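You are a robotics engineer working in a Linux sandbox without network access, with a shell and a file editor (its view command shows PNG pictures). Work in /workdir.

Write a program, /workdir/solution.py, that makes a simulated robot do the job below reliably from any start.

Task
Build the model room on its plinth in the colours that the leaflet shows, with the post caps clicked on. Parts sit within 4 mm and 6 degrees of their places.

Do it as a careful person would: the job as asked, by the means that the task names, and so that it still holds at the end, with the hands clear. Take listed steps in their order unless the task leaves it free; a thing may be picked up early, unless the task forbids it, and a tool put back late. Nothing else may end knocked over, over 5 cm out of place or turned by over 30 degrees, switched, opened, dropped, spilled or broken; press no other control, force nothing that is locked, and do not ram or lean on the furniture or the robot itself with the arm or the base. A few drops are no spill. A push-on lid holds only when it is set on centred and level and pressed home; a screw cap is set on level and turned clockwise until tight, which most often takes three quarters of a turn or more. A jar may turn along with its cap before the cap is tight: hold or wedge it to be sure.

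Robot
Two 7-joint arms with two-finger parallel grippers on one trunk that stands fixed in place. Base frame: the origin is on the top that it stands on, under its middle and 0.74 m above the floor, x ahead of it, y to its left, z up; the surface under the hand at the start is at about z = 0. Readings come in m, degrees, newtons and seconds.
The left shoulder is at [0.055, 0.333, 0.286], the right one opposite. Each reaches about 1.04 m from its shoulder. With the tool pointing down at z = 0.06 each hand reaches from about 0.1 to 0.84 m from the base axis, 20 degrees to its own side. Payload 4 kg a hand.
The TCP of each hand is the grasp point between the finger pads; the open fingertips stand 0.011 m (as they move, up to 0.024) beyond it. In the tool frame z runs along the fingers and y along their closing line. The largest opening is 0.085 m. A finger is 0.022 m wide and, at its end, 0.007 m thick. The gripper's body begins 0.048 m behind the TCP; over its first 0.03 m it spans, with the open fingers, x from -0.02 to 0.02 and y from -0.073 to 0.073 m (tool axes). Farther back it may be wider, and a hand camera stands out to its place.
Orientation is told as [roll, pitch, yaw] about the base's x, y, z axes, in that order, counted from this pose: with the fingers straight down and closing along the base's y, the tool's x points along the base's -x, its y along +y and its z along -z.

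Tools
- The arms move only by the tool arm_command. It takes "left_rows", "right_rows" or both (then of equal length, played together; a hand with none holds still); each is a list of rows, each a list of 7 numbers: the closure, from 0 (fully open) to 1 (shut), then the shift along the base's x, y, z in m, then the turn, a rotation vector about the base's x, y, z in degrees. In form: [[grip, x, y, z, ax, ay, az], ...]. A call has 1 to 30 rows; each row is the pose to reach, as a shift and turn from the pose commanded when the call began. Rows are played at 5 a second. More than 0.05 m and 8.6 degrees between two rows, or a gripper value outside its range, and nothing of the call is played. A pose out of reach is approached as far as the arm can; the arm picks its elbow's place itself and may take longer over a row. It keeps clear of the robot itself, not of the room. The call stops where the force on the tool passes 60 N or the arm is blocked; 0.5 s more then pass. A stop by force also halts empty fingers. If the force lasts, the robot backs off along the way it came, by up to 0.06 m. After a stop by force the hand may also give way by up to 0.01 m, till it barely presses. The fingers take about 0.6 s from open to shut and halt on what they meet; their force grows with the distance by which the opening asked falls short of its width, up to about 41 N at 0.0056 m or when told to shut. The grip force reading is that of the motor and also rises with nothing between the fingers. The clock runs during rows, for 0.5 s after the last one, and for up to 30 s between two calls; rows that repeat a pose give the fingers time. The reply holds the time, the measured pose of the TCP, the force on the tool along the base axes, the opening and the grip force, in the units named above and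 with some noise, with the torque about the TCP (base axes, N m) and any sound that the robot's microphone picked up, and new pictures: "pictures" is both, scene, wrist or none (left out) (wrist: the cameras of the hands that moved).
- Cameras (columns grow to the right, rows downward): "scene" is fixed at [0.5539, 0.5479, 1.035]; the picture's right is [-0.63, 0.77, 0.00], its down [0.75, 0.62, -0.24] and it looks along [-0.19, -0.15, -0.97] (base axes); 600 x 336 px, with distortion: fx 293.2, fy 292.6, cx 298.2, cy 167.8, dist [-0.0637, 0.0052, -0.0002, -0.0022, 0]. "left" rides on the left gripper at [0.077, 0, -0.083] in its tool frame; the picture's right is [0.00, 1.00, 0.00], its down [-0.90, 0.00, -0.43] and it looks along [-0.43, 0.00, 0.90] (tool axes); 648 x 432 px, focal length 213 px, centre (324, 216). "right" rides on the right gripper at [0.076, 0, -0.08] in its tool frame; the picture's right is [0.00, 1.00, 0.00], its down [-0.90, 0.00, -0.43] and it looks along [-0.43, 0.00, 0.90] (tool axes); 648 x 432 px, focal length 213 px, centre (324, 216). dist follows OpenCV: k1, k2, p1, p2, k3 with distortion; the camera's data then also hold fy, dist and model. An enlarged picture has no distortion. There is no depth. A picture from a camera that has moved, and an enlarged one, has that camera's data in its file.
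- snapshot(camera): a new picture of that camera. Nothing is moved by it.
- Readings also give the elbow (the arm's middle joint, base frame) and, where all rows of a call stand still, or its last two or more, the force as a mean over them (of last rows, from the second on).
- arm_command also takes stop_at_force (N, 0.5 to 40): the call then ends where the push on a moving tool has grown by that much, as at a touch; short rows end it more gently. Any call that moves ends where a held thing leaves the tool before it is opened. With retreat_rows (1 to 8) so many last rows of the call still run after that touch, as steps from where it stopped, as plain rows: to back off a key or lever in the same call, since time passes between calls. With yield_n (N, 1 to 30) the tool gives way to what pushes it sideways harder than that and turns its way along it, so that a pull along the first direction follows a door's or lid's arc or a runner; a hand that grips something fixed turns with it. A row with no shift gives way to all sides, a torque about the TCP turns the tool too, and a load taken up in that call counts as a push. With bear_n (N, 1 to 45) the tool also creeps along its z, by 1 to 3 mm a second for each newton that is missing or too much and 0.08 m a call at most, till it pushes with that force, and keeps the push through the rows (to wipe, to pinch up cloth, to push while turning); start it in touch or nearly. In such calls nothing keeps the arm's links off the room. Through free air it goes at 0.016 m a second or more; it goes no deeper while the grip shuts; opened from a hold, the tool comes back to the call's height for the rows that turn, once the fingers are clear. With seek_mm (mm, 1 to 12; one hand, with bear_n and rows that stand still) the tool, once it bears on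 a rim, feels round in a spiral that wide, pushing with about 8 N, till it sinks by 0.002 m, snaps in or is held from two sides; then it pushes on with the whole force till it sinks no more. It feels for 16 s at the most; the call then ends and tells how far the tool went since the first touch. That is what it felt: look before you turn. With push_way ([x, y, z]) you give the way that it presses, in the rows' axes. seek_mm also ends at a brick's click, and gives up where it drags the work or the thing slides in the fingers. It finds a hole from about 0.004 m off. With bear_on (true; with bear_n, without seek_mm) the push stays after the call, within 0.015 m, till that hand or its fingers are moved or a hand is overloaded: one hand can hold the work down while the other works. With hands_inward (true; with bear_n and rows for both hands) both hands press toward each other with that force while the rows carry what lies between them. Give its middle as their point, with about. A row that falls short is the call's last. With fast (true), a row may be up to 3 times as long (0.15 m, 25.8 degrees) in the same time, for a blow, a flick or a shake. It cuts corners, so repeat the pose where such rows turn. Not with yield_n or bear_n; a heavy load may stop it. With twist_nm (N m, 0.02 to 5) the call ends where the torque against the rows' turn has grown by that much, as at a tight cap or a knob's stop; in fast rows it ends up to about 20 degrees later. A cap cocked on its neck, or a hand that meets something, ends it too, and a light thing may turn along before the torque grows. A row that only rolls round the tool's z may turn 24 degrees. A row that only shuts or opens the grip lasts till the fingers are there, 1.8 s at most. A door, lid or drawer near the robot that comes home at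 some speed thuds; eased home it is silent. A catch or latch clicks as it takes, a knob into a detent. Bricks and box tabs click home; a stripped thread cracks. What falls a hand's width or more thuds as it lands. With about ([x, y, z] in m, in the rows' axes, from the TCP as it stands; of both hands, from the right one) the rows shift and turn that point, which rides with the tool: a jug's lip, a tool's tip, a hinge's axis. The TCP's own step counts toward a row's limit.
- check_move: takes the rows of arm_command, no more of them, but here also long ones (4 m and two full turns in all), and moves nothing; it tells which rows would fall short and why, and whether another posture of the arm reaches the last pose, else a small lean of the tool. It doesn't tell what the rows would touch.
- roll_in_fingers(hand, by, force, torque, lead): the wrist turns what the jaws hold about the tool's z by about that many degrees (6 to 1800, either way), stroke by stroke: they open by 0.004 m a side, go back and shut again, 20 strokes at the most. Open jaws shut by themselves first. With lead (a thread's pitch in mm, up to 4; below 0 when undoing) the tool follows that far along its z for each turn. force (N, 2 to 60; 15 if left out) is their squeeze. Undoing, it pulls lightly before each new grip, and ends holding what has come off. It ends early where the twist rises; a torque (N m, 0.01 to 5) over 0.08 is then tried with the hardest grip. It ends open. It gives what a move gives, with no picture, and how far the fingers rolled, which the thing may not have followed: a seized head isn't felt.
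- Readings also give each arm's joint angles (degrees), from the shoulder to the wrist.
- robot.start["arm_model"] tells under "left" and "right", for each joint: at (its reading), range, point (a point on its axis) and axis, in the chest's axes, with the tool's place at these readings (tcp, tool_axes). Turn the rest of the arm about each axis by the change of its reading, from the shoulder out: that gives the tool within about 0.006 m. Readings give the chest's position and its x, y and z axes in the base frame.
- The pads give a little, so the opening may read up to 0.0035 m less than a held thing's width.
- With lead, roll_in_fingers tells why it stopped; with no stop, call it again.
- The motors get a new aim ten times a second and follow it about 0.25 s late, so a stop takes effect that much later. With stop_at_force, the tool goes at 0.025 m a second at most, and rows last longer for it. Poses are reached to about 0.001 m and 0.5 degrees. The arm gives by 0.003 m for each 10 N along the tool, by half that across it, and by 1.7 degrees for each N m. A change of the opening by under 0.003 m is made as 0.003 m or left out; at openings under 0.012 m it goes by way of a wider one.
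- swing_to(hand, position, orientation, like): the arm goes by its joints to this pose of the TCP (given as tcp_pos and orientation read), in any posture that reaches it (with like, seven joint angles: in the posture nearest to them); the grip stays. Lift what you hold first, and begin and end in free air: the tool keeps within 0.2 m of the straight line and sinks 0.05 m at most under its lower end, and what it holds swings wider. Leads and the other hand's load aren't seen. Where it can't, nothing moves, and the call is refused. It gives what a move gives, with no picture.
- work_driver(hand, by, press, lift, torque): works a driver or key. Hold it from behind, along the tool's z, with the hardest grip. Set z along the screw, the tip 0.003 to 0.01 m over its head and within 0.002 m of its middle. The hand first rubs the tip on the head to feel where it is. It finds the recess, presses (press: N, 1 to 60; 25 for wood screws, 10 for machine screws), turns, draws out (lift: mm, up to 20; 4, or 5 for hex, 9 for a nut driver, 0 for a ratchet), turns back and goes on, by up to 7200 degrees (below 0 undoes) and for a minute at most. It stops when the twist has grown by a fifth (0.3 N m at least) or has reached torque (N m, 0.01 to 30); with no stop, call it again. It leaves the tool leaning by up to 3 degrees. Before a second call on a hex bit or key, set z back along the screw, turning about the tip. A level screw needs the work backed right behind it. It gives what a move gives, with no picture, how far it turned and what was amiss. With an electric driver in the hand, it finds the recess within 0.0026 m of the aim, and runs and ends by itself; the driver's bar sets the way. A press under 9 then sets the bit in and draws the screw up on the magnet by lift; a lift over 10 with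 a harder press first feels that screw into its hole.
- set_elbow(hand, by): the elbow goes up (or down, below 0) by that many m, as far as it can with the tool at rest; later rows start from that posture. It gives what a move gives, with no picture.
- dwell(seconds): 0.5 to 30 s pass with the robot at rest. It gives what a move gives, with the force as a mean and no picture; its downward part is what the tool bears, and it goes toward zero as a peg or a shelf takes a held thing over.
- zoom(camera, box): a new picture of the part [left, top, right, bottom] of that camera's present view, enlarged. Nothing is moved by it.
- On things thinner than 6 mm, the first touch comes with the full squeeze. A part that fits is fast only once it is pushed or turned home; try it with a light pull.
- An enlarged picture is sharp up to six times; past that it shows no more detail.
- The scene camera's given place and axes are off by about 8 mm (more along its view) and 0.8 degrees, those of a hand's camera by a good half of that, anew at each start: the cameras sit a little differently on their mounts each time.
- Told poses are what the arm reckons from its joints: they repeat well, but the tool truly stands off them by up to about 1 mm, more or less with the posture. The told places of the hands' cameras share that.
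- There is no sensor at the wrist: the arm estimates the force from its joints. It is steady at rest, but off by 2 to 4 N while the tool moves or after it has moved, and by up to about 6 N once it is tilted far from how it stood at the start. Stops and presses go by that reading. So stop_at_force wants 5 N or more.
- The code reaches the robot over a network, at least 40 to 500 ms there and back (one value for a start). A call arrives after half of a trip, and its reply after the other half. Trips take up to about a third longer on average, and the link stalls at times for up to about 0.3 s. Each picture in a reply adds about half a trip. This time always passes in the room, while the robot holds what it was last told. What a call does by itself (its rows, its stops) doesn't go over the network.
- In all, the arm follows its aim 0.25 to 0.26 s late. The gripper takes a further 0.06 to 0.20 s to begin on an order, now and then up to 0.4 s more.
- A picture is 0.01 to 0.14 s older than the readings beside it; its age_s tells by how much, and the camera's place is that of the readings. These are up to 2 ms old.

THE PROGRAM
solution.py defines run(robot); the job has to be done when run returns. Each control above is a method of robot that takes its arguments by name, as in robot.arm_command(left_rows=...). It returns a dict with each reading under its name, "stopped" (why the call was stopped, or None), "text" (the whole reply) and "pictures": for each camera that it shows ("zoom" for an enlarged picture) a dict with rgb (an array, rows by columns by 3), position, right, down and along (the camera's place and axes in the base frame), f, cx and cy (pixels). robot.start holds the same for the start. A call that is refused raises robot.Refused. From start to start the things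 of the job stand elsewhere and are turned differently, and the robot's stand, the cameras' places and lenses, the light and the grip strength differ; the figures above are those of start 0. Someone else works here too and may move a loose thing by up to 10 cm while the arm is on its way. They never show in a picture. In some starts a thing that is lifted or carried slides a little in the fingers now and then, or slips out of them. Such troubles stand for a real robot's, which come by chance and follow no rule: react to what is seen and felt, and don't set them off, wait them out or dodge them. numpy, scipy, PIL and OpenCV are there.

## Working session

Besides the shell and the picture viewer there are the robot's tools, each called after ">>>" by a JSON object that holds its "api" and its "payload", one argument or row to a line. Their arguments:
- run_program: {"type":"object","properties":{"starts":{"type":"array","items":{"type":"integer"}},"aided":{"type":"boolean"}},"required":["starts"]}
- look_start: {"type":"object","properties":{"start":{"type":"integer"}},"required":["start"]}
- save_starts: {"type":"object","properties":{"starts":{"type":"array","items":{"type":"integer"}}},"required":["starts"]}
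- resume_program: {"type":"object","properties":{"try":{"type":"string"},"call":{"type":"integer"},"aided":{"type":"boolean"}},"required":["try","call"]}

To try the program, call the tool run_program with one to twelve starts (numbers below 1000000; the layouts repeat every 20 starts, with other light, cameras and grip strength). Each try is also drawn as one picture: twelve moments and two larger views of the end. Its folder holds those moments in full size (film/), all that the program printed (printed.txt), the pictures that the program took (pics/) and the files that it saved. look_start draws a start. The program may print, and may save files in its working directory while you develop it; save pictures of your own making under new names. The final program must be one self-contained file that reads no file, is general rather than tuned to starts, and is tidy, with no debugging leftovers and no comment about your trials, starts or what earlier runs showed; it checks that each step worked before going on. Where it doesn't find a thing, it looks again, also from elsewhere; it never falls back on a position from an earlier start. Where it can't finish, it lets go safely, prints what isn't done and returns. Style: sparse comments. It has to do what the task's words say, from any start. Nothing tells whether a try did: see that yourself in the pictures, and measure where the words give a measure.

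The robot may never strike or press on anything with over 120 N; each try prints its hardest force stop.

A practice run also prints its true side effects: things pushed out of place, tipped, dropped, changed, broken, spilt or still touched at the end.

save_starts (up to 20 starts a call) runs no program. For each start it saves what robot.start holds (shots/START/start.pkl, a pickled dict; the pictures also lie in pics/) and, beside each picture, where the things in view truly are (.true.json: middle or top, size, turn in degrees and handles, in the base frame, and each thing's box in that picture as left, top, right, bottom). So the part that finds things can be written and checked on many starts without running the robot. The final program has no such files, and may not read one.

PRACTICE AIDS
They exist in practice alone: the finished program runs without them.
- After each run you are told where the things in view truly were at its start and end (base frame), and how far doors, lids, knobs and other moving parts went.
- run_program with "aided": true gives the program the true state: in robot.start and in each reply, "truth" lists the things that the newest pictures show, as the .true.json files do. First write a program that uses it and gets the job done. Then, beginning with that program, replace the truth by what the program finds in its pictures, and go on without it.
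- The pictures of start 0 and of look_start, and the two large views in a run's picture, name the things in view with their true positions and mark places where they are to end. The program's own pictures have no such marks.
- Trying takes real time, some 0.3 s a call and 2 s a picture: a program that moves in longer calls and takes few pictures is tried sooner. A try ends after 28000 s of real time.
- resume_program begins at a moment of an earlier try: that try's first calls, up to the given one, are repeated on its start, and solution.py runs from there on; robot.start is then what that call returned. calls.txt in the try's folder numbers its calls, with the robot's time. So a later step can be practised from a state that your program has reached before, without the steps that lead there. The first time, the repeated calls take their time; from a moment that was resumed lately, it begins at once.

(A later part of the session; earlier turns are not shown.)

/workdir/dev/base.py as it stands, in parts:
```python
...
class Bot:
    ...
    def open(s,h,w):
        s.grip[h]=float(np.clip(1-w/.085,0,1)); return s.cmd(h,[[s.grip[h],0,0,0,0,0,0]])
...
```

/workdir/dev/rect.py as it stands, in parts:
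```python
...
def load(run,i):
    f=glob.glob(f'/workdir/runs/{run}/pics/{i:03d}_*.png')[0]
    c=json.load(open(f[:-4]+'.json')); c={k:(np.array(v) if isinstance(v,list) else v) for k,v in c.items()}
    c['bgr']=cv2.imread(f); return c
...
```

```bash
cd /workdir; cut -c1-200 runs/009_start23/log.txt
```

```text
grooved post 16.2 [-0.  0. 62.] dyaw 0 tilt 0 w 0.022 31.7 []
lift 17.7 [ 0.  1. 61.] dyaw 0 tilt 0 w 0.022 31.7 []
up 19.2 [-0. -0. 61.] dyaw 0 tilt 0 w 0.022 31.5 []
carry 21.7 [-0.  0. 62.] dyaw 0 tilt 0 w 0.022 32.0 []
down 23.1 [ 0.  1. 62.] dyaw 0 tilt 0 w 0.022 31.5 []
up 24.5 [ 0.  0. 61.] dyaw 0 tilt 0 w 0.022 31.3 []
back 27.5 [-0. -0. 62.] dyaw 0 tilt 0 w 0.022 32.0 []
carry 30.6 [-1.  0. 61.] dyaw 0 tilt 0 w 0.022 31.3 []
down 31.9 [-0.  1. 62.] dyaw 0 tilt 0 w 0.022 31.8 []
up 34.0 [-0. -0. 62.] dyaw 0 tilt 0 w 0.022 31.6 []
back 37.1 [-0.  0. 63.] dyaw 0 tilt 0 w 0.022 31.8 []
snap 37.1 [-0.  0. 63.] dyaw 0 tilt 0 w 0.022 31.8 []
put 43.2 [-2.  1. 64.] dyaw 0 tilt 0 w 0.04 0.1 []
green dado panel 59.4 [-0.  0. 30.] dyaw 0 tilt 1 w 0.006 30.8 []
lift 60.7 [ 0. -0. 30.] dyaw 0 tilt 0 w 0.006 30.5 []
up 63.6 [-0.  0. 30.] dyaw 0 tilt 0 w 0.006 30.5 []
carry 65.8 [-0.  0. 30.] dyaw 0 tilt 0 w 0.006 30.7 []
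down 67.9 [ 0.  1. 30.] dyaw 0 tilt 0 w 0.006 30.6 []
up 69.4 [-0.  1. 30.] dyaw 0 tilt 0 w 0.006 30.7 []
back 72.3 [-0.  0. 30.] dyaw 0 tilt 0 w 0.006 30.9 []
carry 74.6 [ 0. -0. 30.] dyaw 0 tilt 0 w 0.006 30.5 []
down 76.6 [ 1.  0. 34.] dyaw 0 tilt 0 w 0.006 30.4 []
up 78.7 [ 0.  0. 34.] dyaw 0 tilt 0 w 0.006 30.5 []
back 81.6 [ 0. -0. 37.] dyaw 0 tilt 0 w 0.006 30.8 []
snap 81.6 [ 0. -0. 37.] dyaw 0 tilt 0 w 0.006 30.8 []
stopped stopped in row 1 (left hand): the force on the tool changed by as much as was asked; the commanded pose now lies on the row's line, as far along as the tool got
put 88.1 [-0. -1. 37.] dyaw 0 tilt 0 w 0.022 0.1 []
pink clock wall 101.2 [ 0.  0. 40.] dyaw 0 tilt 0 w 0.006 31.2 []
lift 103.3 [ 1.  1. 40.] dyaw 0 tilt 0 w 0.006 30.4 []
up 105.2 [ 1.  0. 40.] dyaw 0 tilt 0 w 0.006 30.6 []
carry 107.8 [ 0. -0. 40.] dyaw 0 tilt 0 w 0.006 30.6 []
down 109.1 [ 1.  1. 40.] dyaw 0 tilt 0 w 0.006 30.5 []
up 110.5 [ 1.  0. 40.] dyaw 0 tilt 0 w 0.006 30.5 []
back 113.5 [ 0.  0. 47.] dyaw 0 tilt 0 w 0.006 30.6 []
carry 116.0 [ 1.  1. 47.] dyaw 0 tilt 0 w 0.006 30.7 []
down 117.4 [ 1. -0. 47.] dyaw 0 tilt 0 w 0.006 29.7 []
up 119.4 [ 1.  0. 51.] dyaw 0 tilt 0 w 0.006 31.1 []
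back 122.5 [ 0. -1. 51.] dyaw 0 tilt 1 w 0.006 31.1 []
snap 122.5 [ 0. -1. 51.] dyaw 0 tilt 1 w 0.006 31.1 []
stopped stopped in row 1 (left hand): the force on the tool changed by as much as was asked; the commanded pose now lies on the row's line, as far along as the tool got
put 128.6 [ 1. -0. 51.] dyaw 0 tilt 1 w 0.022 0.1 []
```

>>> {"api": "run_program", "payload": {
  "starts": [24,27,28,29,32,42,45],
  "aided": true
}}

```text
start 24: the program ran to its end; ended at 126 s after 68 calls; force stops 0; side effects: none; picture: runs/010_start24/film.png
truly, at the start (base frame, m): model plinth middle [0.366, 0.36, 0.011], turned -138.0 degrees; grooved post middle [0.28, 0.536, 0.085], turned 90.0 degrees; grooved post middle [0.28, 0.59, 0.085], turned 90.0 degrees; grooved post middle [0.28, 0.644, 0.085], turned 90.0 degrees; green dado panel middle [0.403, 0.077, 0.029], turned 85.0 degrees; blue dado panel middle [0.447, 0.073, 0.029], turned 85.0 degrees; dado rail middle [0.395, 0.59, 0.015], turned 90.0 degrees; dado rail middle [0.44, 0.59, 0.015], turned 90.0 degrees; yellow window wall middle [0.272, 0.088, 0.042], turned 85.0 degrees; pink clock wall middle [0.359, 0.08, 0.042], turned 85.0 degrees; post cap middle [0.34, 0.534, 0.017], turned 90.0 degrees; post cap middle [0.34, 0.59, 0.017], turned 90.0 degrees; post cap middle [0.34, 0.646, 0.017], turned 90.0 degrees; grey window wall middle [0.316, 0.084, 0.042], turned 85.0 degrees; wall panel rack middle [0.359, 0.08, 0.01], turned 85.0 degrees; pump barrel middle [0.19, -0.1, 0.048], turned 90.0 degrees
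truly, at the end (base frame, m): model plinth middle [0.366, 0.36, 0.011], turned -138.0 degrees; grooved post middle [0.28, 0.536, 0.085], turned 90.0 degrees; grooved post middle [0.28, 0.59, 0.085], turned 90.0 degrees; grooved post middle [0.28, 0.644, 0.085], turned 90.0 degrees; green dado panel middle [0.402, 0.076, 0.029], turned 85.0 degrees; blue dado panel middle [0.446, 0.073, 0.029], turned 85.0 degrees; dado rail middle [0.395, 0.59, 0.015], turned 90.0 degrees; dado rail middle [0.44, 0.59, 0.015], turned 90.0 degrees; yellow window wall middle [0.271, 0.088, 0.042], turned 85.0 degrees; pink clock wall middle [0.359, 0.08, 0.042], turned 85.0 degrees; post cap middle [0.34, 0.534, 0.017], turned 90.0 degrees; post cap middle [0.34, 0.59, 0.017], turned 90.0 degrees; post cap middle [0.34, 0.646, 0.017], turned 90.0 degrees; grey window wall middle [0.315, 0.084, 0.042], turned 85.0 degrees; wall panel rack middle [0.358, 0.08, 0.01], turned 85.0 degrees; dose collar middle [0.23, -0.255, 0.007], turned 90.0 degrees

start 27: the program ran to its end; ended at 126 s after 68 calls; force stops 0; side effects: none; picture: runs/010_start27/film.png
truly, at the start (base frame, m): model plinth middle [0.365, 0.381, 0.011], turned 86.0 degrees; grooved post middle [0.28, 0.536, 0.085], turned 90.0 degrees; grooved post middle [0.28, 0.59, 0.085], turned 90.0 degrees; grooved post middle [0.28, 0.644, 0.085], turned 90.0 degrees; green dado panel middle [0.413, 0.134, 0.029], turned 84.0 degrees; blue dado panel middle [0.457, 0.129, 0.029], turned 84.0 degrees; dado rail middle [0.395, 0.59, 0.015], turned 90.0 degrees; dado rail middle [0.44, 0.59, 0.015], turned 90.0 degrees; yellow window wall middle [0.282, 0.147, 0.042], turned 84.0 degrees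; pink clock wall middle [0.37, 0.138, 0.042], turned 84.0 degrees; post cap middle [0.34, 0.534, 0.017], turned 90.0 degrees; post cap middle [0.331, 0.605, 0.017], turned -87.0 degrees; post cap middle [0.348, 0.659, 0.017], turned 4.0 degrees; grey window wall middle [0.326, 0.143, 0.042], turned 84.0 degrees; wall panel rack middle [0.37, 0.138, 0.01], turned 84.0 degrees; pump barrel middle [0.19, -0.1, 0.048], turned 90.0 degrees
truly, at the end (base frame, m): model plinth middle [0.365, 0.381, 0.011], turned 86.0 degrees; grooved post middle [0.28, 0.536, 0.085], turned 90.0 degrees; grooved post middle [0.28, 0.59, 0.085], turned 90.0 degrees; grooved post middle [0.28, 0.644, 0.085], turned 90.0 degrees; green dado panel middle [0.413, 0.134, 0.029], turned 84.0 degrees; blue dado panel middle [0.457, 0.129, 0.029], turned 84.0 degrees; dado rail middle [0.395, 0.59, 0.015], turned 90.0 degrees; dado rail middle [0.44, 0.59, 0.015], turned 90.0 degrees; yellow window wall middle [0.282, 0.147, 0.042], turned 84.0 degrees; pink clock wall middle [0.37, 0.138, 0.042], turned 84.0 degrees; post cap middle [0.34, 0.534, 0.017], turned 90.0 degrees; post cap middle [0.331, 0.605, 0.017], turned -87.0 degrees; post cap middle [0.348, 0.659, 0.017], turned 4.0 degrees; grey window wall middle [0.325, 0.143, 0.042], turned 84.0 degrees; wall panel rack middle [0.369, 0.138, 0.01], turned 84.0 degrees; dose collar middle [0.23, -0.255, 0.007], turned 90.0 degrees

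start 28: the program ran to its end; ended at 126 s after 68 calls; force stops 0; side effects: none; picture: runs/010_start28/film.png
truly, at the start (base frame, m): model plinth middle [0.345, 0.358, 0.011], turned -119.0 degrees; grooved post middle [0.28, 0.536, 0.085], turned 90.0 degrees; grooved post middle [0.28, 0.59, 0.085], turned 90.0 degrees; grooved post middle [0.28, 0.644, 0.085], turned 90.0 degrees; green dado panel middle [0.377, 0.083, 0.029], turned 99.0 degrees; blue dado panel middle [0.42, 0.09, 0.029], turned 99.0 degrees; dado rail middle [0.395, 0.59, 0.015], turned 90.0 degrees; dado rail middle [0.44, 0.59, 0.015], turned 90.0 degrees; yellow window wall middle [0.246, 0.061, 0.042], turned 99.0 degrees; pink clock wall middle [0.333, 0.075, 0.042], turned 99.0 degrees; post cap middle [0.354, 0.55, 0.017], turned -11.0 degrees; post cap middle [0.34, 0.59, 0.017], turned 90.0 degrees; post cap middle [0.335, 0.684, 0.009], turned -44.0 degrees; post rack middle [0.355, 0.59, 0.014], turned 90.0 degrees; grey window wall middle [0.29, 0.068, 0.042], turned 99.0 degrees; wall panel rack middle [0.333, 0.075, 0.01], turned 99.0 degrees
truly, at the end (base frame, m): model plinth middle [0.345, 0.358, 0.011], turned -119.0 degrees; grooved post middle [0.28, 0.536, 0.085], turned 90.0 degrees; grooved post middle [0.28, 0.59, 0.085], turned 90.0 degrees; grooved post middle [0.279, 0.643, 0.085], turned 90.0 degrees; green dado panel middle [0.376, 0.083, 0.029], turned 99.0 degrees; blue dado panel middle [0.42, 0.09, 0.029], turned 99.0 degrees; dado rail middle [0.44, 0.59, 0.015], turned 90.0 degrees; yellow window wall middle [0.246, 0.061, 0.042], turned 99.0 degrees; pink clock wall middle [0.333, 0.075, 0.042], turned 99.0 degrees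; grey window wall middle [0.29, 0.068, 0.042], turned 99.0 degrees; wall panel rack middle [0.333, 0.075, 0.01], turned 99.0 degrees; pump barrel middle [0.19, -0.1, 0.048], turned 90.0 degrees; dose collar middle [0.23, -0.255, 0.007], turned 90.0 degrees; plunger knob middle [0.227, -0.18, 0.013], turned 90.0 degrees; teal t-shirt middle [0.067, 0.151, 0.032], its own corners (two of the hem, then the upper outer ends) [[0.146, 0.155, 0.001], [0.074, 0.147, 0.001], [0.018, 0.249, 0.001], [0.122, 0.074, 0.001]], the middle of its top edge [-0.017, 0.173, 0.005], 20% lying open; barrel cap middle [0.16, -0.22, 0.009], turned 90.0 degrees

start 29: the program ran to its end; ended at 123 s after 68 calls; force stops 0; side effects: none; picture: runs/010_start29/film.png
truly, at the start (base frame, m): model plinth middle [0.328, 0.334, 0.011], turned 167.0 degrees; grooved post middle [0.28, 0.536, 0.085], turned 90.0 degrees; grooved post middle [0.28, 0.59, 0.085], turned 90.0 degrees; grooved post middle [0.28, 0.644, 0.085], turned 90.0 degrees; green dado panel middle [0.405, 0.056, 0.029], turned 80.0 degrees; blue dado panel middle [0.449, 0.048, 0.029], turned 80.0 degrees; dado rail middle [0.395, 0.59, 0.015], turned 90.0 degrees; dado rail middle [0.44, 0.59, 0.015], turned 90.0 degrees; yellow window wall middle [0.275, 0.079, 0.042], turned 80.0 degrees; pink clock wall middle [0.362, 0.064, 0.042], turned 80.0 degrees; post cap middle [0.331, 0.716, 0.009], turned -48.0 degrees; post cap middle [0.389, 0.741, 0.009], turned -179.0 degrees; post cap middle [0.351, 0.625, 0.017], turned 14.0 degrees; folded teal t-shirt middle [0.12, 0.725, 0.031], turned 91.0 degrees; roller sleeve middle [0.125, 0.925, 0.051], turned 90.0 degrees; folded teal t-shirt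 middle [0.11, 0.721, 0.01], turned 89.0 degrees
truly, at the end (base frame, m): model plinth middle [0.328, 0.334, 0.011], turned 167.0 degrees; grooved post middle [0.28, 0.536, 0.085], turned 90.0 degrees; grooved post middle [0.28, 0.59, 0.085], turned 90.0 degrees; grooved post middle [0.279, 0.645, 0.085], turned 90.0 degrees; green dado panel middle [0.405, 0.056, 0.029], turned 80.0 degrees; blue dado panel middle [0.449, 0.048, 0.029], turned 80.0 degrees; dado rail middle [0.395, 0.59, 0.015], turned 90.0 degrees; dado rail middle [0.44, 0.59, 0.015], turned 90.0 degrees; yellow window wall middle [0.275, 0.079, 0.042], turned 80.0 degrees; pink clock wall middle [0.362, 0.064, 0.042], turned 80.0 degrees; post cap middle [0.331, 0.716, 0.009], turned -48.0 degrees; post cap middle [0.389, 0.741, 0.009], turned -179.0 degrees; post cap middle [0.351, 0.625, 0.017], turned 14.0 degrees; grey window wall middle [0.319, 0.072, 0.042], turned 80.0 degrees; wall panel rack middle [0.362, 0.064, 0.01], turned 80.0 degrees; dose collar middle [0.23, -0.255, 0.007], turned 90.0 degrees

start 32: the program ran to its end; ended at 126 s after 68 calls; force stops 0; side effects: none; picture: runs/010_start32/film.png
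truly, at the start (base frame, m): model plinth middle [0.33, 0.376, 0.011], turned 90.0 degrees; grooved post middle [0.28, 0.536, 0.085], turned 90.0 degrees; grooved post middle [0.28, 0.59, 0.085], turned 90.0 degrees; grooved post middle [0.28, 0.644, 0.085], turned 90.0 degrees; green dado panel middle [0.362, 0.08, 0.029], turned 58.0 degrees; blue dado panel middle [0.399, 0.056, 0.029], turned 58.0 degrees; dado rail middle [0.395, 0.59, 0.015], turned 90.0 degrees; dado rail middle [0.458, 0.514, 0.015], turned 83.0 degrees; yellow window wall middle [0.249, 0.149, 0.042], turned 58.0 degrees; pink clock wall middle [0.324, 0.103, 0.042], turned 58.0 degrees; post cap middle [0.34, 0.534, 0.017], turned 90.0 degrees; post cap middle [0.34, 0.59, 0.017], turned 90.0 degrees; post cap middle [0.237, 0.57, 0.009], turned 110.0 degrees; grey window wall middle [0.287, 0.126, 0.042], turned 58.0 degrees; wall panel rack middle [0.324, 0.103, 0.01], turned 58.0 degrees; folded teal t-shirt middle [0.12, 0.725, 0.031], turned 91.0 degrees
truly, at the end (base frame, m): model plinth middle [0.33, 0.376, 0.011], turned 90.0 degrees; grooved post middle [0.28, 0.536, 0.085], turned 90.0 degrees; grooved post middle [0.28, 0.59, 0.085], turned 90.0 degrees; grooved post middle [0.281, 0.644, 0.085], turned 90.0 degrees; green dado panel middle [0.362, 0.079, 0.029], turned 58.0 degrees; blue dado panel middle [0.399, 0.056, 0.029], turned 58.0 degrees; dado rail middle [0.395, 0.59, 0.015], turned 90.0 degrees; dado rail middle [0.458, 0.514, 0.015], turned 83.0 degrees; yellow window wall middle [0.249, 0.149, 0.042], turned 58.0 degrees; pink clock wall middle [0.324, 0.102, 0.042], turned 58.0 degrees; post cap middle [0.34, 0.534, 0.017], turned 90.0 degrees; post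 cap middle [0.34, 0.59, 0.017], turned 90.0 degrees; grey window wall middle [0.287, 0.126, 0.042], turned 58.0 degrees; wall panel rack middle [0.324, 0.103, 0.01], turned 58.0 degrees; dose collar middle [0.23, -0.255, 0.007], turned 90.0 degrees; pump barrel middle [0.19, -0.1, 0.048], turned 90.0 degrees

start 42: the program ran to its end; ended at 142 s after 68 calls; force stops 0; side effects: none; picture: runs/010_start42/film.png
truly, at the start (base frame, m): model plinth middle [0.367, 0.347, 0.011], turned 12.0 degrees; grooved post middle [0.28, 0.536, 0.085], turned 90.0 degrees; grooved post middle [0.28, 0.59, 0.085], turned 90.0 degrees; grooved post middle [0.28, 0.644, 0.085], turned 90.0 degrees; green dado panel middle [0.414, 0.063, 0.029], turned 84.0 degrees; blue dado panel middle [0.457, 0.058, 0.029], turned 84.0 degrees; dado rail middle [0.395, 0.59, 0.015], turned 90.0 degrees; dado rail middle [0.485, 0.57, 0.006], turned 81.0 degrees; yellow window wall middle [0.282, 0.077, 0.042], turned 84.0 degrees; pink clock wall middle [0.37, 0.068, 0.042], turned 84.0 degrees; post cap middle [0.357, 0.519, 0.017], turned -91.0 degrees; post cap middle [0.34, 0.59, 0.017], turned 90.0 degrees; post cap middle [0.458, 0.684, 0.009], turned 87.0 degrees; grey window wall middle [0.326, 0.072, 0.042], turned 84.0 degrees; folded teal t-shirt middle [0.12, 0.725, 0.031], turned 91.0 degrees; wall panel rack middle [0.37, 0.068, 0.01], turned 84.0 degrees
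truly, at the end (base frame, m): model plinth middle [0.367, 0.347, 0.011], turned 12.0 degrees; grooved post middle [0.28, 0.536, 0.085], turned 90.0 degrees; grooved post middle [0.28, 0.59, 0.085], turned 90.0 degrees; grooved post middle [0.28, 0.644, 0.085], turned 90.0 degrees; green dado panel middle [0.415, 0.063, 0.029], turned 84.0 degrees; blue dado panel middle [0.458, 0.058, 0.029], turned 84.0 degrees; dado rail middle [0.395, 0.59, 0.015], turned 90.0 degrees; dado rail middle [0.485, 0.57, 0.006], turned 81.0 degrees; yellow window wall middle [0.283, 0.077, 0.042], turned 84.0 degrees; pink clock wall middle [0.371, 0.067, 0.042], turned 84.0 degrees; post cap middle [0.357, 0.519, 0.017], turned -91.0 degrees; post cap middle [0.34, 0.59, 0.017], turned 90.0 degrees; post cap middle [0.458, 0.684, 0.009], turned 87.0 degrees; grey window wall middle [0.327, 0.072, 0.042], turned 84.0 degrees; wall panel rack middle [0.371, 0.068, 0.01], turned 84.0 degrees; dose collar middle [0.23, -0.255, 0.007], turned 90.0 degrees

start 45: the program ran to its end; ended at 138 s after 68 calls; force stops 0; side effects: none; picture: runs/010_start45/film.png
truly, at the start (base frame, m): model plinth middle [0.307, 0.333, 0.011], turned -178.0 degrees; grooved post middle [0.283, 0.544, 0.085], turned 85.0 degrees; grooved post middle [0.288, 0.598, 0.085], turned 85.0 degrees; grooved post middle [0.292, 0.652, 0.085], turned 85.0 degrees; green dado panel middle [0.365, 0.119, 0.029], turned 122.0 degrees; blue dado panel middle [0.403, 0.142, 0.029], turned 122.0 degrees; dado rail middle [0.402, 0.589, 0.015], turned 85.0 degrees; dado rail middle [0.447, 0.585, 0.015], turned 85.0 degrees; yellow window wall middle [0.253, 0.05, 0.042], turned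 122.0 degrees; pink clock wall middle [0.328, 0.096, 0.042], turned 122.0 degrees; post cap middle [0.343, 0.537, 0.017], turned 85.0 degrees; post cap middle [0.348, 0.593, 0.017], turned 85.0 degrees; post cap middle [0.352, 0.649, 0.017], turned 85.0 degrees; folded teal t-shirt middle [0.12, 0.725, 0.031], turned 91.0 degrees; grey window wall middle [0.29, 0.073, 0.042], turned 122.0 degrees; roller sleeve middle [0.125, 0.925, 0.051], turned 90.0 degrees
truly, at the end (base frame, m): model plinth middle [0.307, 0.333, 0.011], turned -178.0 degrees; grooved post middle [0.283, 0.544, 0.085], turned 85.0 degrees; grooved post middle [0.288, 0.598, 0.085], turned 85.0 degrees; grooved post middle [0.292, 0.652, 0.085], turned 85.0 degrees; green dado panel middle [0.349, 0.108, 0.023], turned 122.0 degrees; blue dado panel middle [0.402, 0.142, 0.029], turned 122.0 degrees; dado rail middle [0.402, 0.589, 0.015], turned 85.0 degrees; dado rail middle [0.447, 0.585, 0.015], turned 85.0 degrees; yellow window wall middle [0.253, 0.05, 0.042], turned 122.0 degrees; pink clock wall middle [0.327, 0.096, 0.042], turned 122.0 degrees; post cap middle [0.343, 0.538, 0.017], turned 85.0 degrees; post cap middle [0.348, 0.593, 0.017], turned 85.0 degrees; post cap middle [0.352, 0.649, 0.017], turned 85.0 degrees; grey window wall middle [0.29, 0.073, 0.042], turned 122.0 degrees; wall panel rack middle [0.327, 0.096, 0.01], turned 122.0 degrees; dose collar middle [0.23, -0.255, 0.007], turned 90.0 degrees
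```

```bash
cd /workdir
python3 - <<'E'
import glob,re,numpy as np
for d in sorted(glob.glob('/workdir/runs/010_*')):
    print(d.split('_')[-1]); prev=None
    for l in open(d+'/log.txt'):
        m=re.match(r'(.*?) ([\d.]+) \[(.*?)\] dyaw (\S+) tilt (\S+) w (\S+) (\S+)',l)
        if not m:
            if 'changed by as much' not in l: print('   ',l.strip()[:170])
            continue
        v=np.array([*map(float,m[3].split()),float(m[4]),float(m[5])])
        if ' ' in m[1] or (m[1]!='put' and np.abs(v-prev).max()>2): print('   ',l.strip()[:120]); prev=v
E
```

```text
start24
    grooved post 14.9 [ 0.  1. 62.] dyaw 0 tilt 0 w 0.0219 40.0 []
    green dado panel 58.1 [ 0. -0. 30.] dyaw 0 tilt 1 w 0.006 38.0 []
    pink clock wall 96.3 [-0.  0. 40.] dyaw 0 tilt 0 w 0.006 38.9 []
start27
    grooved post 16.0 [ 0.  1. 62.] dyaw 0 tilt 0 w 0.022 36.4 []
    green dado panel 60.7 [ 0.  0. 29.] dyaw 0 tilt 1 w 0.0059 35.5 []
    pink clock wall 98.0 [ 0.  1. 40.] dyaw 0 tilt 1 w 0.0059 35.2 []
start28
    grooved post 15.2 [-1.  0. 62.] dyaw 0 tilt 0 w 0.0221 34.8 []
    green dado panel 57.8 [-1. -1. 30.] dyaw 0 tilt 0 w 0.006 33.3 []
    pink clock wall 97.0 [ 0. -1. 40.] dyaw 0 tilt 0 w 0.006 32.9 []
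start29
    grooved post 14.7 [ 1. -1. 62.] dyaw 0 tilt 0 w 0.022 37.7 []
    green dado panel 56.6 [-0. -0. 30.] dyaw 0 tilt 0 w 0.006 36.7 []
    down 73.4 [-1. -1. 33.] dyaw 0 tilt 0 w 0.006 36.3 []
    pink clock wall 96.2 [-0.  0. 40.] dyaw 0 tilt 1 w 0.006 36.4 []
    carry 109.6 [-1. -1. 44.] dyaw 0 tilt 1 w 0.006 36.5 []
start32
    grooved post 16.2 [-0. -1. 62.] dyaw 1 tilt 0 w 0.022 31.3 []
    green dado panel 58.6 [ 0.  0. 31.] dyaw 0 tilt 1 w 0.006 30.6 []
    pink clock wall 95.3 [ 0.  0. 40.] dyaw 0 tilt 0 w 0.006 31.1 []
    down 103.7 [ 0.  0. 43.] dyaw 0 tilt 0 w 0.006 30.3 []
start42
    grooved post 17.0 [-0.  0. 63.] dyaw 0 tilt 0 w 0.0219 33.5 []
    green dado panel 62.2 [ 1.  1. 31.] dyaw 0 tilt 0 w 0.0059 32.7 []
    pink clock wall 110.0 [ 0.  0. 40.] dyaw 0 tilt 1 w 0.0059 32.3 []
start45
    grooved post 18.1 [-0.  1. 62.] dyaw 0 tilt 1 w 0.0219 34.9 []
    carry 34.0 [ 0. -0. 65.] dyaw 0 tilt 0 w 0.0219 34.8 []
    green dado panel 65.7 [ 1. -0. 30.] dyaw 0 tilt 1 w 0.0059 33.2 []
    stopped stopped in row 5 (left hand): the held thing left the tool; the commanded pose is now the measured one
    up 69.0 [  0. -21. 214.] dyaw 0 tilt 90 w 0.0 27.4 []
    carry 72.0 [-240.  -60.  306.] dyaw 30 tilt 90 w 0.0 27.0 []
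    down 74.3 [-241.  -59.  197.] dyaw 30 tilt 90 w 0.0 27.2 []
    up 75.7 [-241.  -60.  306.] dyaw 30 tilt 90 w 0.0 27.2 []
    back 78.6 [  1. -17. 307.] dyaw 0 tilt 90 w 0.0 27.8 []
    carry 81.4 [-242.  -59.  305.] dyaw 30 tilt 90 w 0.0 27.1 []
    down 83.0 [-242.  -57.  195.] dyaw 30 tilt 90 w 0.0 27.1 []
    up 85.2 [-243.  -60.  305.] dyaw 30 tilt 90 w 0.0 27.2 []
    back 87.4 [  1. -19. 307.] dyaw 0 tilt 90 w 0.0 27.3 []
    MOVED over 98.2 green dado panel [0.349 0.108 0.023] 122.0 90
    pink clock wall 107.7 [-0. -0. 40.] dyaw 0 tilt 0 w 0.0059 33.6 []
```

```bash
cd /workdir
mkdir -p dev/src; cat > dev/src/p1_geometry.py <<'E'
"""Builds the model room: posts, dado panels, dado rails, walls and post caps, in the leaflet's order."""
import itertools

import cv2
import numpy as np
from scipy import ndimage
from scipy.spatial import cKDTree
from scipy.spatial.transform import Rotation

MM = 1e-3
X, Y, Z = np.eye(3)
DOWN = np.diag([-1.0, 1.0, -1.0])


class Trouble(Exception):
    """A step did not work; the caller may look again and retry."""


class Dropped(Trouble):
    """The part is no longer between the fingers."""


# ---------------------------------------------------------------- geometry

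def unit(v):
    return v / (np.linalg.norm(v, axis=-1, keepdims=True) + 1e-12)


def turn(axis, degrees):
    return Rotation.from_rotvec(np.radians(degrees) * unit(np.asarray(axis, float))).as_matrix()


def rotvec(R):
    return np.degrees(Rotation.from_matrix(R).as_rotvec())


def angle(a, b):
    return np.degrees(np.arccos(np.clip(unit(a) @ unit(b), -1, 1)))


def wrap(degrees):
    return (degrees + 180) % 360 - 180


def heading(v):
    return np.degrees(np.arctan2(v[1], v[0]))


def bearing(degrees):
    return turn(Z, degrees) @ X


def swing(a, b):
    """The shortest rotation that takes direction a to b."""
    axis = np.cross(a, b)
    if np.linalg.norm(axis) < 1e-9:
        axis = np.cross(a, X if abs(a[0]) < 0.9 else Y)
    return turn(axis, angle(a, b))


def frame(p=(0, 0, 0), R=None):
    T = np.eye(4)
    T[:3, 3] = p
    if R is not None:
        T[:3, :3] = R
    return T


def axes(y, z):
    z = unit(z)
    y = unit(y - (y @ z) * z)
    return np.column_stack([np.cross(y, z), y, z])


def inv(T):
    return frame(-T[:3, :3].T @ T[:3, 3], T[:3, :3].T)


def apply(T, points):
    return points @ T[:3, :3].T + T[:3, 3]


def shifted(T, d):
    return frame(T[:3, 3] + d, T[:3, :3])


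def turned(T, R, about):
    return frame(about + R @ (T[:3, 3] - about), R @ T[:3, :3])


def gap(A, B):
    return np.linalg.norm(A[:3, 3] - B[:3, 3]), np.linalg.norm(rotvec(A[:3, :3] @ B[:3, :3].T))


def blend(A, B, t):
    v = rotvec(B[:3, :3] @ A[:3, :3].T)
    return frame(A[:3, 3] + t * (B[:3, 3] - A[:3, 3]), turn(v, t * np.linalg.norm(v)) @ A[:3, :3])


def tool_down(yaw, pitch=0.0):
    """Tool axes; a positive pitch lifts the camera."""
    return turn(Z, yaw) @ turn(Y, pitch) @ DOWN


CORNERS = np.array(list(itertools.product((-1.0, 1.0), repeat=3)))


class Boxes:
    """Oriented boxes, for clearance and for lines of sight."""

    def __init__(self, centre=(), half=(), R=None):
        self.centre = np.reshape(centre, (-1, 3)).astype(float)
        self.half = np.reshape(half, (-1, 3)).astype(float)
        self.R = np.tile(np.eye(3), (len(self.half), 1, 1)) if R is None else np.reshape(R, (-1, 3, 3))

    @staticmethod
    def spans(*rows):
        """Each row is x0, x1, y0, y1, z0, z1 in mm."""
        a = np.array(rows, float).reshape(-1, 3, 2) * MM
        return Boxes(a.mean(2), np.abs(a[:, :, 1] - a[:, :, 0]) / 2)

    @staticmethod
    def bar(a, b, wide, thick):
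        a, b = np.array(a, float) * MM, np.array(b, float) * MM
        return Boxes((a + b) / 2, (wide * MM / 2, thick * MM / 2, np.linalg.norm(b - a) / 2), swing(Z, b - a))

    def __add__(self, other):
        return Boxes(np.vstack([self.centre, other.centre]), np.vstack([self.half, other.half]),
                     np.vstack([self.R, other.R]))

    def at(self, T):
        return Boxes(apply(T, self.centre), self.half, T[:3, :3] @ self.R)

    def grown(self, by):
        return Boxes(self.centre, self.half + by, self.R)

    def near(self, point, radius):
        keep = self.distances(point[None])[:, 0] < radius
        return Boxes(self.centre[keep], self.half[keep], self.R[keep])

    def corners(self):
        return (CORNERS * self.half[:, None]) @ self.R.transpose(0, 2, 1) + self.centre[:, None]

    def local(self, points):
        return points[None] @ self.R - self.centre[:, None] @ self.R

    def distances(self, points):
        q = np.abs(self.local(points)) - self.half[:, None]
        out = np.maximum(q, 0)
        deepest = np.maximum(np.maximum(q[..., 0], q[..., 1]), q[..., 2])
        return np.sqrt(np.einsum('ijk,ijk->ij', out, out)) + np.minimum(deepest, 0)

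    def distance(self, points):
        return self.distances(points).min(0, initial=1.0)

    def hides(self, eye, points, reach=1.0):
        """Whether the ray from the eye meets a box before it is reach times as far as the point."""
        start = self.local(eye[None])
        way = (points - eye)[None] @ self.R + 1e-12
        a, b = (-self.half[:, None] - start) / way, (self.half[:, None] - start) / way
        low, high = np.minimum(a, b), np.maximum(a, b)
        enter = np.maximum(np.maximum(low[..., 0], low[..., 1]), low[..., 2])
        leave = np.minimum(np.minimum(high[..., 0], high[..., 1]), high[..., 2])
        return ((enter < leave) & (enter < reach) & (leave > 0)).any(0)

    def skin(self, step):
        out = [np.zeros((0, 3))]
        for centre, half, R in zip(self.centre, self.half, self.R):
            ticks = [np.linspace(-1, 1, int(np.ceil(2 * h / step)) + 1) for h in half]
            grid = np.stack(np.meshgrid(*ticks), -1).reshape(-1, 3)
            out.append((grid[np.abs(grid).max(1) > 0.999] * half) @ R.T + centre)
        return np.vstack(out)
E
cat > dev/src/p2_parts.py <<'E'


# ---------------------------------------------------------------- the kit and the hand (sizes in mm)

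OUTLINE, CREASE, MARK, SMOOTH, DETAIL = range(5)


def edge(a, b, face1, face2, sort, step=3.0):
    """Samples along an edge: point, tangent, the normals of its two faces and its sort."""
    a, b = np.array(a, float), np.array(b, float)
    n = max(1, round(np.linalg.norm(b - a) / step))
    return [np.r_[(a + (b - a) * (i + 0.5) / n) * MM, unit(b - a), face1, face2, sort] for i in range(n)]


def prism(outline, z0, z1, sort=OUTLINE, step=3.0):
    """Edges of an upright prism over an anticlockwise outline."""
    rows, points = [], [np.r_[p, 0.0] for p in outline]
    for a, b, c in zip(points, points[1:] + points[:1], points[2:] + points[:2]):
        side, following = unit(np.cross(b - a, Z)), unit(np.cross(c - b, Z))
        fine = step if np.linalg.norm(b - a) > 30 else 1.5
        rows += edge(a + z1 * Z, b + z1 * Z, side, Z, sort, fine) + edge(a + z0 * Z, b + z0 * Z, side, -Z, sort, fine)
        if np.cross(side, following)[2] > 0:
            rows += edge(b + z0 * Z, b + z1 * Z, side, following, sort, step if z1 - z0 > 30 else 2.0)
    return rows


def lathe(profile, sort=OUTLINE, n=48):
    """Edges of a turned body; the profile lists (radius, height) from the bottom up."""
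    profile = np.array(profile, float)
    normals = [np.array([0.0, -1.0])] + [unit(np.array([b[1] - a[1], a[0] - b[0]])) for a, b in zip(profile, profile[1:])]
    normals.append(np.array([0.0, 1.0]))
    rows = []
    for k in range(n):
        before, here, middle, after = (turn(Z, 360 * (k + d) / n) for d in (-0.5, 0, 0.5, 1))
        for i, (r, z) in enumerate(profile):
            below, above = (np.array([m[0], 0, m[1]]) for m in normals[i:i + 2])
            p = np.array([r, 0, z])
            rows += edge(here @ p, after @ p, middle @ below, middle @ above, sort, 99)
            if i + 1 < len(profile):
                q = np.array([profile[i + 1, 0], 0, profile[i + 1, 1]])
                rows += edge(here @ p, here @ q, before @ above, middle @ above, SMOOTH if sort == OUTLINE else -1, 2.0)
    return [r for r in rows if r[12] >= 0]


def rectangle(x0, x1, y0, y1):
    return [(x0, y0), (x1, y0), (x1, y1), (x0, y1)]


def patch(outline, z, step):
    """The border of a flat patch that is not of the part's colour."""
    rows, points = [], [np.r_[p, z] for p in outline]
    for a, b in zip(points, points[1:] + points[:1]):
        rows += edge(a, b, -unit(np.cross(b - a, Z)), Z, MARK, step)
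    return rows


class Shape:
    def __init__(self, kind, colour, size, boxes, edges, flips):
        self.kind, self.colour, self.size, self.boxes = kind, colour, np.array(size) * MM, boxes
        self.edges = np.array(edges)
        self.flips = [frame(R=R) for R in flips]
        self.skin = boxes.skin(6 * MM)


def panel_shape(kind, colour, height):
    h = height / 2
    return Shape(kind, colour, (130, 6, height), Boxes.spans((-65, 65, -3, 3, -h, h)),
                 prism(rectangle(-65, 65, -3, 3), -h, h), [np.eye(3), turn(Z, 180)])


def post_shape():
    side = [(11, -11), (11, -3.5), (6, -3.5), (6, 3.5), (11, 3.5)]
    section = [tuple((turn(Z, 90 * k) @ np.r_[p, 0])[:2]) for k in range(4) for p in side]
    bars = [(3.5 * i, 11 * i, 3.5 * j, 11 * j, -64, 63) for i in (-1, 1) for j in (-1, 1)]
    boxes = Boxes.spans(*bars, (-6, 6, -6, 6, -64, 63), (-3.2, 3.2, -3.2, 3.2, 63, 72), (-6.7, 6.7, -6.7, 6.7, -80, -64))
    edges = prism(section, -64, 63, step=5.0) + lathe([(4, 64), (4, 71), (3, 72)], DETAIL, 24)
    edges += prism(rectangle(-6.7, 6.7, -6.7, 6.7), -79.5, -64, DETAIL)
    return Shape('post', 'white', (22, 22, 128), boxes, edges, [turn(Z, 90 * k) for k in range(4)])


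def rail_shape():
    end = [(60, -6), (60, -3), (65, -3), (65, 3), (60, 3), (60, 6)]
    return Shape('rail', 'white', (130, 12, 14), Boxes.spans((-60, 60, -6, 6, -7, 7), (-65, 65, -3, 3, -7, 7)),
                 prism(end + [(-x, -y) for x, y in end], -7, 7), [np.eye(3), turn(Z, 180), turn(X, 180), turn(Y, 180)])


def cap_shape():
    boxes = sum((Boxes.spans((-11.5, 11.5, -3.1, 3.1, -8.5, 4)).at(frame(R=turn(Z, a))) for a in range(0, 180, 30)),
                Boxes.spans((-3, 3, -3, 3, 4, 8)))
    edges = lathe([(11.2, -8.5), (12, -7.7), (12, 3.7), (5, 7.7), (1.5, 8.5)])
    return Shape('cap', 'gold', (24, 24, 17), boxes, edges, [turn(Z, a) for a in range(0, 360, 15)])


def plinth_shape():
    edges = prism(rectangle(-95, 95, -95, 95), 0, 22, step=5.0) + patch(rectangle(-61, 87, -87, 61), 22, 5.0)
    for x, y in SOCKETS:
        edges += patch(rectangle(x - 7, x + 7, y - 7, y + 7), 22, 2.0)
    return Shape('plinth', 'white', (190, 190, 22), Boxes.spans((-95, 95, -95, 95, 0, 22)), edges, [np.eye(3)])


SOCKETS = [(-72, 72), (72, 72), (-72, -72)]
DECK, POST_TOP = 22 * MM, 150 * MM
PLINTH, POST, RAIL, CAP = plinth_shape(), post_shape(), rail_shape(), cap_shape()
BLUE, GREEN = panel_shape('dado', 'blue', 42), panel_shape('dado', 'green', 42)
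PINK, YELLOW = panel_shape('wall', 'pink', 68), panel_shape('wall', 'yellow', 68)


def left_wall(z):
    return frame(np.array([-72, 0, z]) * MM, turn(Z, 90))


def right_wall(z):
    return frame(np.array([0, 72, z]) * MM)


# The leaflet's steps: what goes where, in the plinth's frame.
STEPS = ([(f'post {i + 1}', POST, frame(np.array([x, y, 86]) * MM)) for i, (x, y) in enumerate(SOCKETS)]
         + [('blue dado panel', BLUE, left_wall(43)), ('green dado panel', GREEN, right_wall(43)),
            ('left dado rail', RAIL, left_wall(71)), ('right dado rail', RAIL, right_wall(71)),
            ('pink clock wall', PINK, left_wall(112)), ('yellow window wall', YELLOW, right_wall(112))]
         + [(f'post cap {i + 1}', CAP, frame(np.array([x, y, 158.5]) * MM)) for i, (x, y) in enumerate(SOCKETS)])

WIDE_OPEN = 0.085


def fingertip(opening):
    """How far the fingertips stand beyond the TCP."""
    return 0.024 + 0.0572 * (np.sqrt(1 - (opening / 0.1144 - 0.096) ** 2) - 0.995)


def finger_boxes(opening):
    w, tip = opening / 2 / MM, fingertip(opening) / MM
    boxes = Boxes()
    for s in (-1, 1):
        boxes += Boxes.spans((-11, 11, s * w, s * (w + 7), tip - 37.5, tip),
                             (-9, 9, s * (w + 7), s * (w + 13), tip - 42, tip - 6))
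    return boxes


def palm_boxes(opening):
    w, tip = opening / 2 / MM, fingertip(opening) / MM
    boxes = Boxes.spans((-20, 20, -22, 22, -68, -48), (-20, 20, -42, 42, -95, -68))
    for s in (-1, 1):
        knuckle = (0, s * (58 + w * 0.24), -68 - w * 0.5)
        boxes += Boxes.spans((-14, 14, s * w, s * (w + 28), tip - 55, tip - 40))
        boxes += Boxes.bar((0, s * (w + 6), tip - 54), (0, s * 13, -88), 38, 13)
        boxes += Boxes.bar((0, s * (w + 24), tip - 44), knuckle, 28, 13)
    return boxes


def wrist_boxes():
    drums = Boxes.spans((-37, 37, -16, 16, -200, -92), (-43, 43, -18, 18, -355, -200))
    boxes = Boxes.spans((-59, -34, -19, 19, -127, -84), (36, 80, -46, 46, -172, -138), (34, 70, -6, 6, -126, -100))
    return sum((drums.at(frame(R=turn(Z, a))) for a in range(0, 180, 45)), boxes)


CAMERA_HOUSING = Boxes.spans((-16, 16, -14, 14, -30, 0))
E
cat > dev/src/p4_arm.py <<'E'


# ---------------------------------------------------------------- the arms

class Link:
    """The robot with its latest readings."""

    def __init__(self, robot):
        self.robot, self.now = robot, dict(robot.start)

    def call(self, tool, **arguments):
        try:
            reply = getattr(self.robot, tool)(**arguments)
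        except self.robot.Refused as refusal:
            raise Trouble(f'{tool} was refused: {refusal}') from refusal
        if 'left_tcp_pos' in reply:
            self.now = reply
        return reply


def split_pose(R):
    """Tool axes as a lean (a rotation vector) and a yaw."""
    lean = swing(-Z, R[:, 2])
    return rotvec(lean), heading(lean.T @ R @ DOWN @ X)


def join_pose(lean, yaw):
    return turn(lean, np.linalg.norm(lean)) @ tool_down(yaw)


class Arm:
    def __init__(self, link, side):
        self.link, self.side = link, side
        start = link.robot.start
        model = start['arm_model'][side]
        joints = np.array(model['point']) + start['chest position']
        self.shoulder = np.array([*joints[0, :2], joints[1, 2]])
        self.upper, self.fore = np.linalg.norm(joints[3] - joints[1]), np.linalg.norm(joints[5] - joints[3])
        self.wrist = np.linalg.norm(np.array(model['tcp']) - model['point'][5])
        self.aim, self.settled = self.pose, 1
        self.opening, self.holding = WIDE_OPEN, False
        self.camera = Camera(start['pictures'][side], self.pose)
        self.rigid = wrist_boxes() + CAMERA_HOUSING.at(self.camera.mount)
        self.rigid_skin = self.rigid.skin(14 * MM)
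        self.skins = {}

    def reading(self, name):
        return np.array(self.link.now[f'{self.side}_{name}'], float)

    @property
    def pose(self):
        R = Rotation.from_euler('xyz', self.reading('orientation'), degrees=True).as_matrix()
        return frame(self.reading('tcp_pos'), R @ DOWN)

    @property
    def width(self):
        return float(self.reading('grip_width'))

    def boxes(self):
        return (finger_boxes(self.width) + palm_boxes(self.width) + self.rigid).at(self.pose)

    def skin(self, opening):
        """Points on the fingers, and on the rest of the hand."""
        key = round(opening / MM)
        if key not in self.skins:
            self.skins[key] = (finger_boxes(key * MM).skin(4.5 * MM),
                               np.vstack([palm_boxes(key * MM).skin(10 * MM), self.rigid_skin]))
        return self.skins[key]

    def radius(self, p):
        return np.linalg.norm((p - self.shoulder)[:2])

    def azimuth(self, p):
        return heading(p - self.shoulder)

    def posture(self, T):
        """With the elbow up: the bend of the elbow and wrist, the last joint's angle and the elbow's place."""
        tool = T[:3, 2]
        reach = T[:3, 3] - self.wrist * tool - self.shoulder
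        d = np.linalg.norm(reach)
        bend = np.degrees(np.arccos(np.clip((d * d - self.upper ** 2 - self.fore ** 2) / (2 * self.upper * self.fore), -1, 1)))
        rise = np.arccos(np.clip((d * d + self.upper ** 2 - self.fore ** 2) / (2 * d * self.upper), -1, 1))
        hinge = unit(np.cross(Z, reach))
        elbow = self.upper * (np.cos(rise) * reach + np.sin(rise) * np.cross(reach, hinge)) / d
        forearm = unit(reach - elbow)
        axis = unit(np.cross(forearm, tool) + 0.25 * hinge)
        roll = np.degrees(np.arctan2(-axis @ T[:3, 0], -axis @ T[:3, 1]))
        return bend, angle(forearm, tool), roll, self.shoulder + elbow

    def ease(self, T):
        """Degrees left to the nearest joint limit; below 0 the pose is out of reach."""
        bend, flex, roll, _ = self.posture(T)
        return min(2 * (141.5 - bend), bend - 18, 112 - flex, 163 - abs(roll))

    def rows(self, poses):
        closure = 1.0 if self.holding else 1 - self.opening / WIDE_OPEN
        return [[float(v) for v in (closure, *(T[:3, 3] - self.aim[:3, 3]), *rotvec(T[:3, :3] @ self.aim[:3, :3].T))]
                for T in poses]

    def line(self, goals, step=0.04):
        poses, at = [], self.aim
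        for goal in goals:
            distance, degrees = gap(at, goal)
            n = max(1, int(np.ceil(max(distance / step, degrees / 8.2) - 1e-6)))
            poses += [blend(at, goal, (i + 1) / n) for i in range(n)]
            at = goal
        return poses

    def play(self, poses, **options):
        """Plays the poses; False where the arm was stopped."""
        while poses:
            count = 30
            for i, T in enumerate(poses[:30]):
                if gap(self.aim, T)[1] > 165:
                    count = i
                    break
            batch, poses, begun = poses[:count], poses[count:], self.aim
            reply = self.link.call('arm_command', **{f'{self.side}_rows': self.rows(batch)}, pictures='none', **options)
            self.track(reply, begun, batch, 'bear_n' in options)
            if self.holding and (self.width < 3 * MM or 'left the tool' in str(reply['stopped'])):
                self.holding, self.opening = False, self.width
                raise Dropped('the part slipped out of the fingers')
            if reply['stopped']:
                return False
        return True

    def track(self, reply, begun, batch, pressing):
        """Keeps an estimate of the commanded pose, which the rows count from."""
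        pose = self.pose
        if "row's line" in str(reply['stopped']):
            along = [blend(a, b, t) for a, b in zip([begun] + batch, batch) for t in np.linspace(0, 1, 21)]
            self.aim, self.settled = min(along, key=lambda T: np.linalg.norm(T[:3, 3] - pose[:3, 3])), 1
        elif reply['stopped'] or pressing or np.any(np.greater(gap(pose, batch[-1]), (4 * MM, 2))):
            self.aim, self.settled = pose, 0
        elif np.linalg.norm(self.reading('wrist_force')) > 5.5:
            self.aim = batch[-1]
        else:
            self.settled += 1
            self.aim = blend(batch[-1], pose, max(0.25, 1 / self.settled))

    def move(self, *goals, step=0.04, **options):
        return self.play(self.line(goals, step), **options)

    def reach(self, *goals, step=0.04, **options):
        """Moves and makes sure that the hand got there."""
        if not self.move(*goals, step=step, **options) or np.any(np.greater(gap(self.pose, goals[-1]), (5 * MM, 3))):
            raise Trouble(f'the {self.side} hand did not get where it was sent')

    def open(self, opening):
        if self.holding or abs(opening - self.opening) > 2 * MM:
            self.opening, self.holding = min(opening, WIDE_OPEN), False
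            self.play([self.aim])

    def grip(self):
        self.opening = 0.0
        self.play([self.aim])
        self.holding = self.width > 3 * MM
        return self.width

    def route(self, start, goal, winding):
        """A straight way that keeps off the arm's own column, with the yaw wound the given way."""
        (lean0, yaw0), (lean1, yaw1) = split_pose(start[:3, :3]), split_pose(goal[:3, :3])
        twist = wrap(yaw1 - yaw0)
        twist -= winding * 360 * np.sign(twist)
        n = int(np.ceil(max(gap(start, goal)[0] / 0.036, np.hypot(twist, np.linalg.norm(lean1 - lean0)) / 7.6, 1)))
        nearest = min(self.radius(start[:3, 3]), self.radius(goal[:3, 3]), 0.27)
        poses = []
        for t in np.arange(1, n + 1) / n:
            p = start[:3, 3] + t * (goal[:3, 3] - start[:3, 3])
            p = p + bearing(self.azimuth(p)) * max(0.0, nearest - self.radius(p))
            poses.append(frame(p, join_pose(lean0 + t * (lean1 - lean0), yaw0 + t * twist)))
        return poses

    def winding(self, start, goal):
        """0 or 1: the way round that keeps the last joint off its stop."""
        joint = self.reading('joint angles')[6] * (1 if self.side == 'left' else -1)
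        first = self.posture(start)[2]
        if abs(first) > 120 and abs(joint) > 100 and gap(start, self.aim)[1] < 30 and first * joint * ROLL_SIGN < 0:
            first -= 360 * np.sign(first)
        ends = []
        for winding in (0, 1):
            rolls = [first] + [self.posture(T)[2] for T in self.route(start, goal, winding)[::-3][::-1]]
            ends.append(abs(np.unwrap(rolls, period=360)[-1]))
        return int(ends[1] < ends[0])

    def raise_elbow(self):
        low = self.posture(self.pose)[3][2] - self.reading('elbow')[2]
        if low > 0.05:
            self.link.call('set_elbow', hand=self.side, by=float(low))
            self.settled = 0


ROLL_SIGN = 1
E
cat > dev/src/p3_vision.py <<'E'


class Camera:
    def __init__(self, picture, tool):
        self.mount = inv(tool) @ frame(picture['position'], np.column_stack([picture[k] for k in ('right', 'down', 'along')]))
E
cat > dev/build.py <<'E'
import sys,glob
src=''.join(open(f).read() for f in sorted(glob.glob('/workdir/dev/src/p*.py')))
open('/workdir/dev/lib.py','w').write(src)
for a in sys.argv[1:]: src+='\n\n'+open(f'/workdir/dev/{a}.py').read()
open('/workdir/solution.py','w').write(src)
compile(src,'solution.py','exec'); print(len(src.split('\n')),'lines')
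E
python3 dev/build.py; cd dev; python3 - <<'E'
from lib import *
import pickle,types,time
for s in (0,1,3,9,10,14):
    st=pickle.load(open(f'../shots/{s}/start.pkl','rb'))
    r=types.SimpleNamespace(start=st); l=Link(r)
    for side in ('left','right'):
        a=Arm(l,side); print(s,side,np.round(a.posture(a.pose)[:3]),st[side+'_joint angles'],np.round(a.camera.mount[:3,3]*1e3,1),round(angle(a.camera.mount[:3,2],Z),1))
print(a.upper,a.fore,a.wrist,[len(x) for x in a.skin(.02)],[len(s.edges) for s in (PLINTH,POST,RAIL,CAP,BLUE)])
E
```

```text
528 lines
0 left [  83.   73. -108.] [-59.8, 24.9, 18.1, 83.1, -7.8, 73.3, -101.4] [ 77.   -0.4 -83.7] 25.6
0 right [  72.   84. -131.] [50.3, 23.8, 1.7, 71.9, -0.7, 84.3, 131.3] [ 74.9   0.1 -79.3] 25.6
1 left [  98.   69. -159.] [6.8, 13.4, 34.5, 99.1, -8.1, 69.9, -150.3] [ 76.6   0.1 -84. ] 25.5
1 right [  71.   83. -129.] [51.0, 26.4, -0.2, 71.0, 0.2, 82.6, 128.7] [ 76.7   0.5 -82.2] 25.6
3 left [  81.   73. -149.] [-15.0, 27.1, 26.1, 81.4, -12.0, 74.2, -138.1] [ 76.7   0.7 -84. ] 25.5
3 right [  79.   77. -131.] [51.1, 24.1, 3.5, 79.0, -1.3, 77.0, 132.3] [ 77.3   0.1 -82.1] 25.5
9 left [  98.   76. -108.] [-45.9, 6.0, 29.4, 98.6, -2.9, 76.3, -103.8] [ 77.1  -0.1 -84. ] 25.4
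9 right [  68.   84. -128.] [52.5, 27.5, 0.3, 68.4, -0.2, 84.0, 127.8] [ 77.1  -0.3 -82.1] 25.5
10 left [ 34. 101. 142.] [33.4, 46.3, -15.1, 33.5, 11.0, 101.1, 138.3] [ 77.   -0.  -83.9] 25.5
10 right [ 84.  81. 147.] [-11.3, 16.2, 29.2, 84.5, -7.9, 81.4, -139.2] [ 76.8  -0.2 -82.3] 25.5
14 left [  78.   78. -108.] [-46.5, 26.2, 40.6, 79.4, -16.9, 80.5, -92.9] [ 77.   -0.3 -83.8] 25.6
14 right [  72.   87. -133.] [46.9, 20.4, 0.8, 72.5, -0.3, 87.1, 133.6] [ 76.3  -0.5 -82.1] 25.6
0.4208364171504172 0.31442323387434334 0.30950027463638863 [524, 2774] [552, 644, 272, 864, 244]
```

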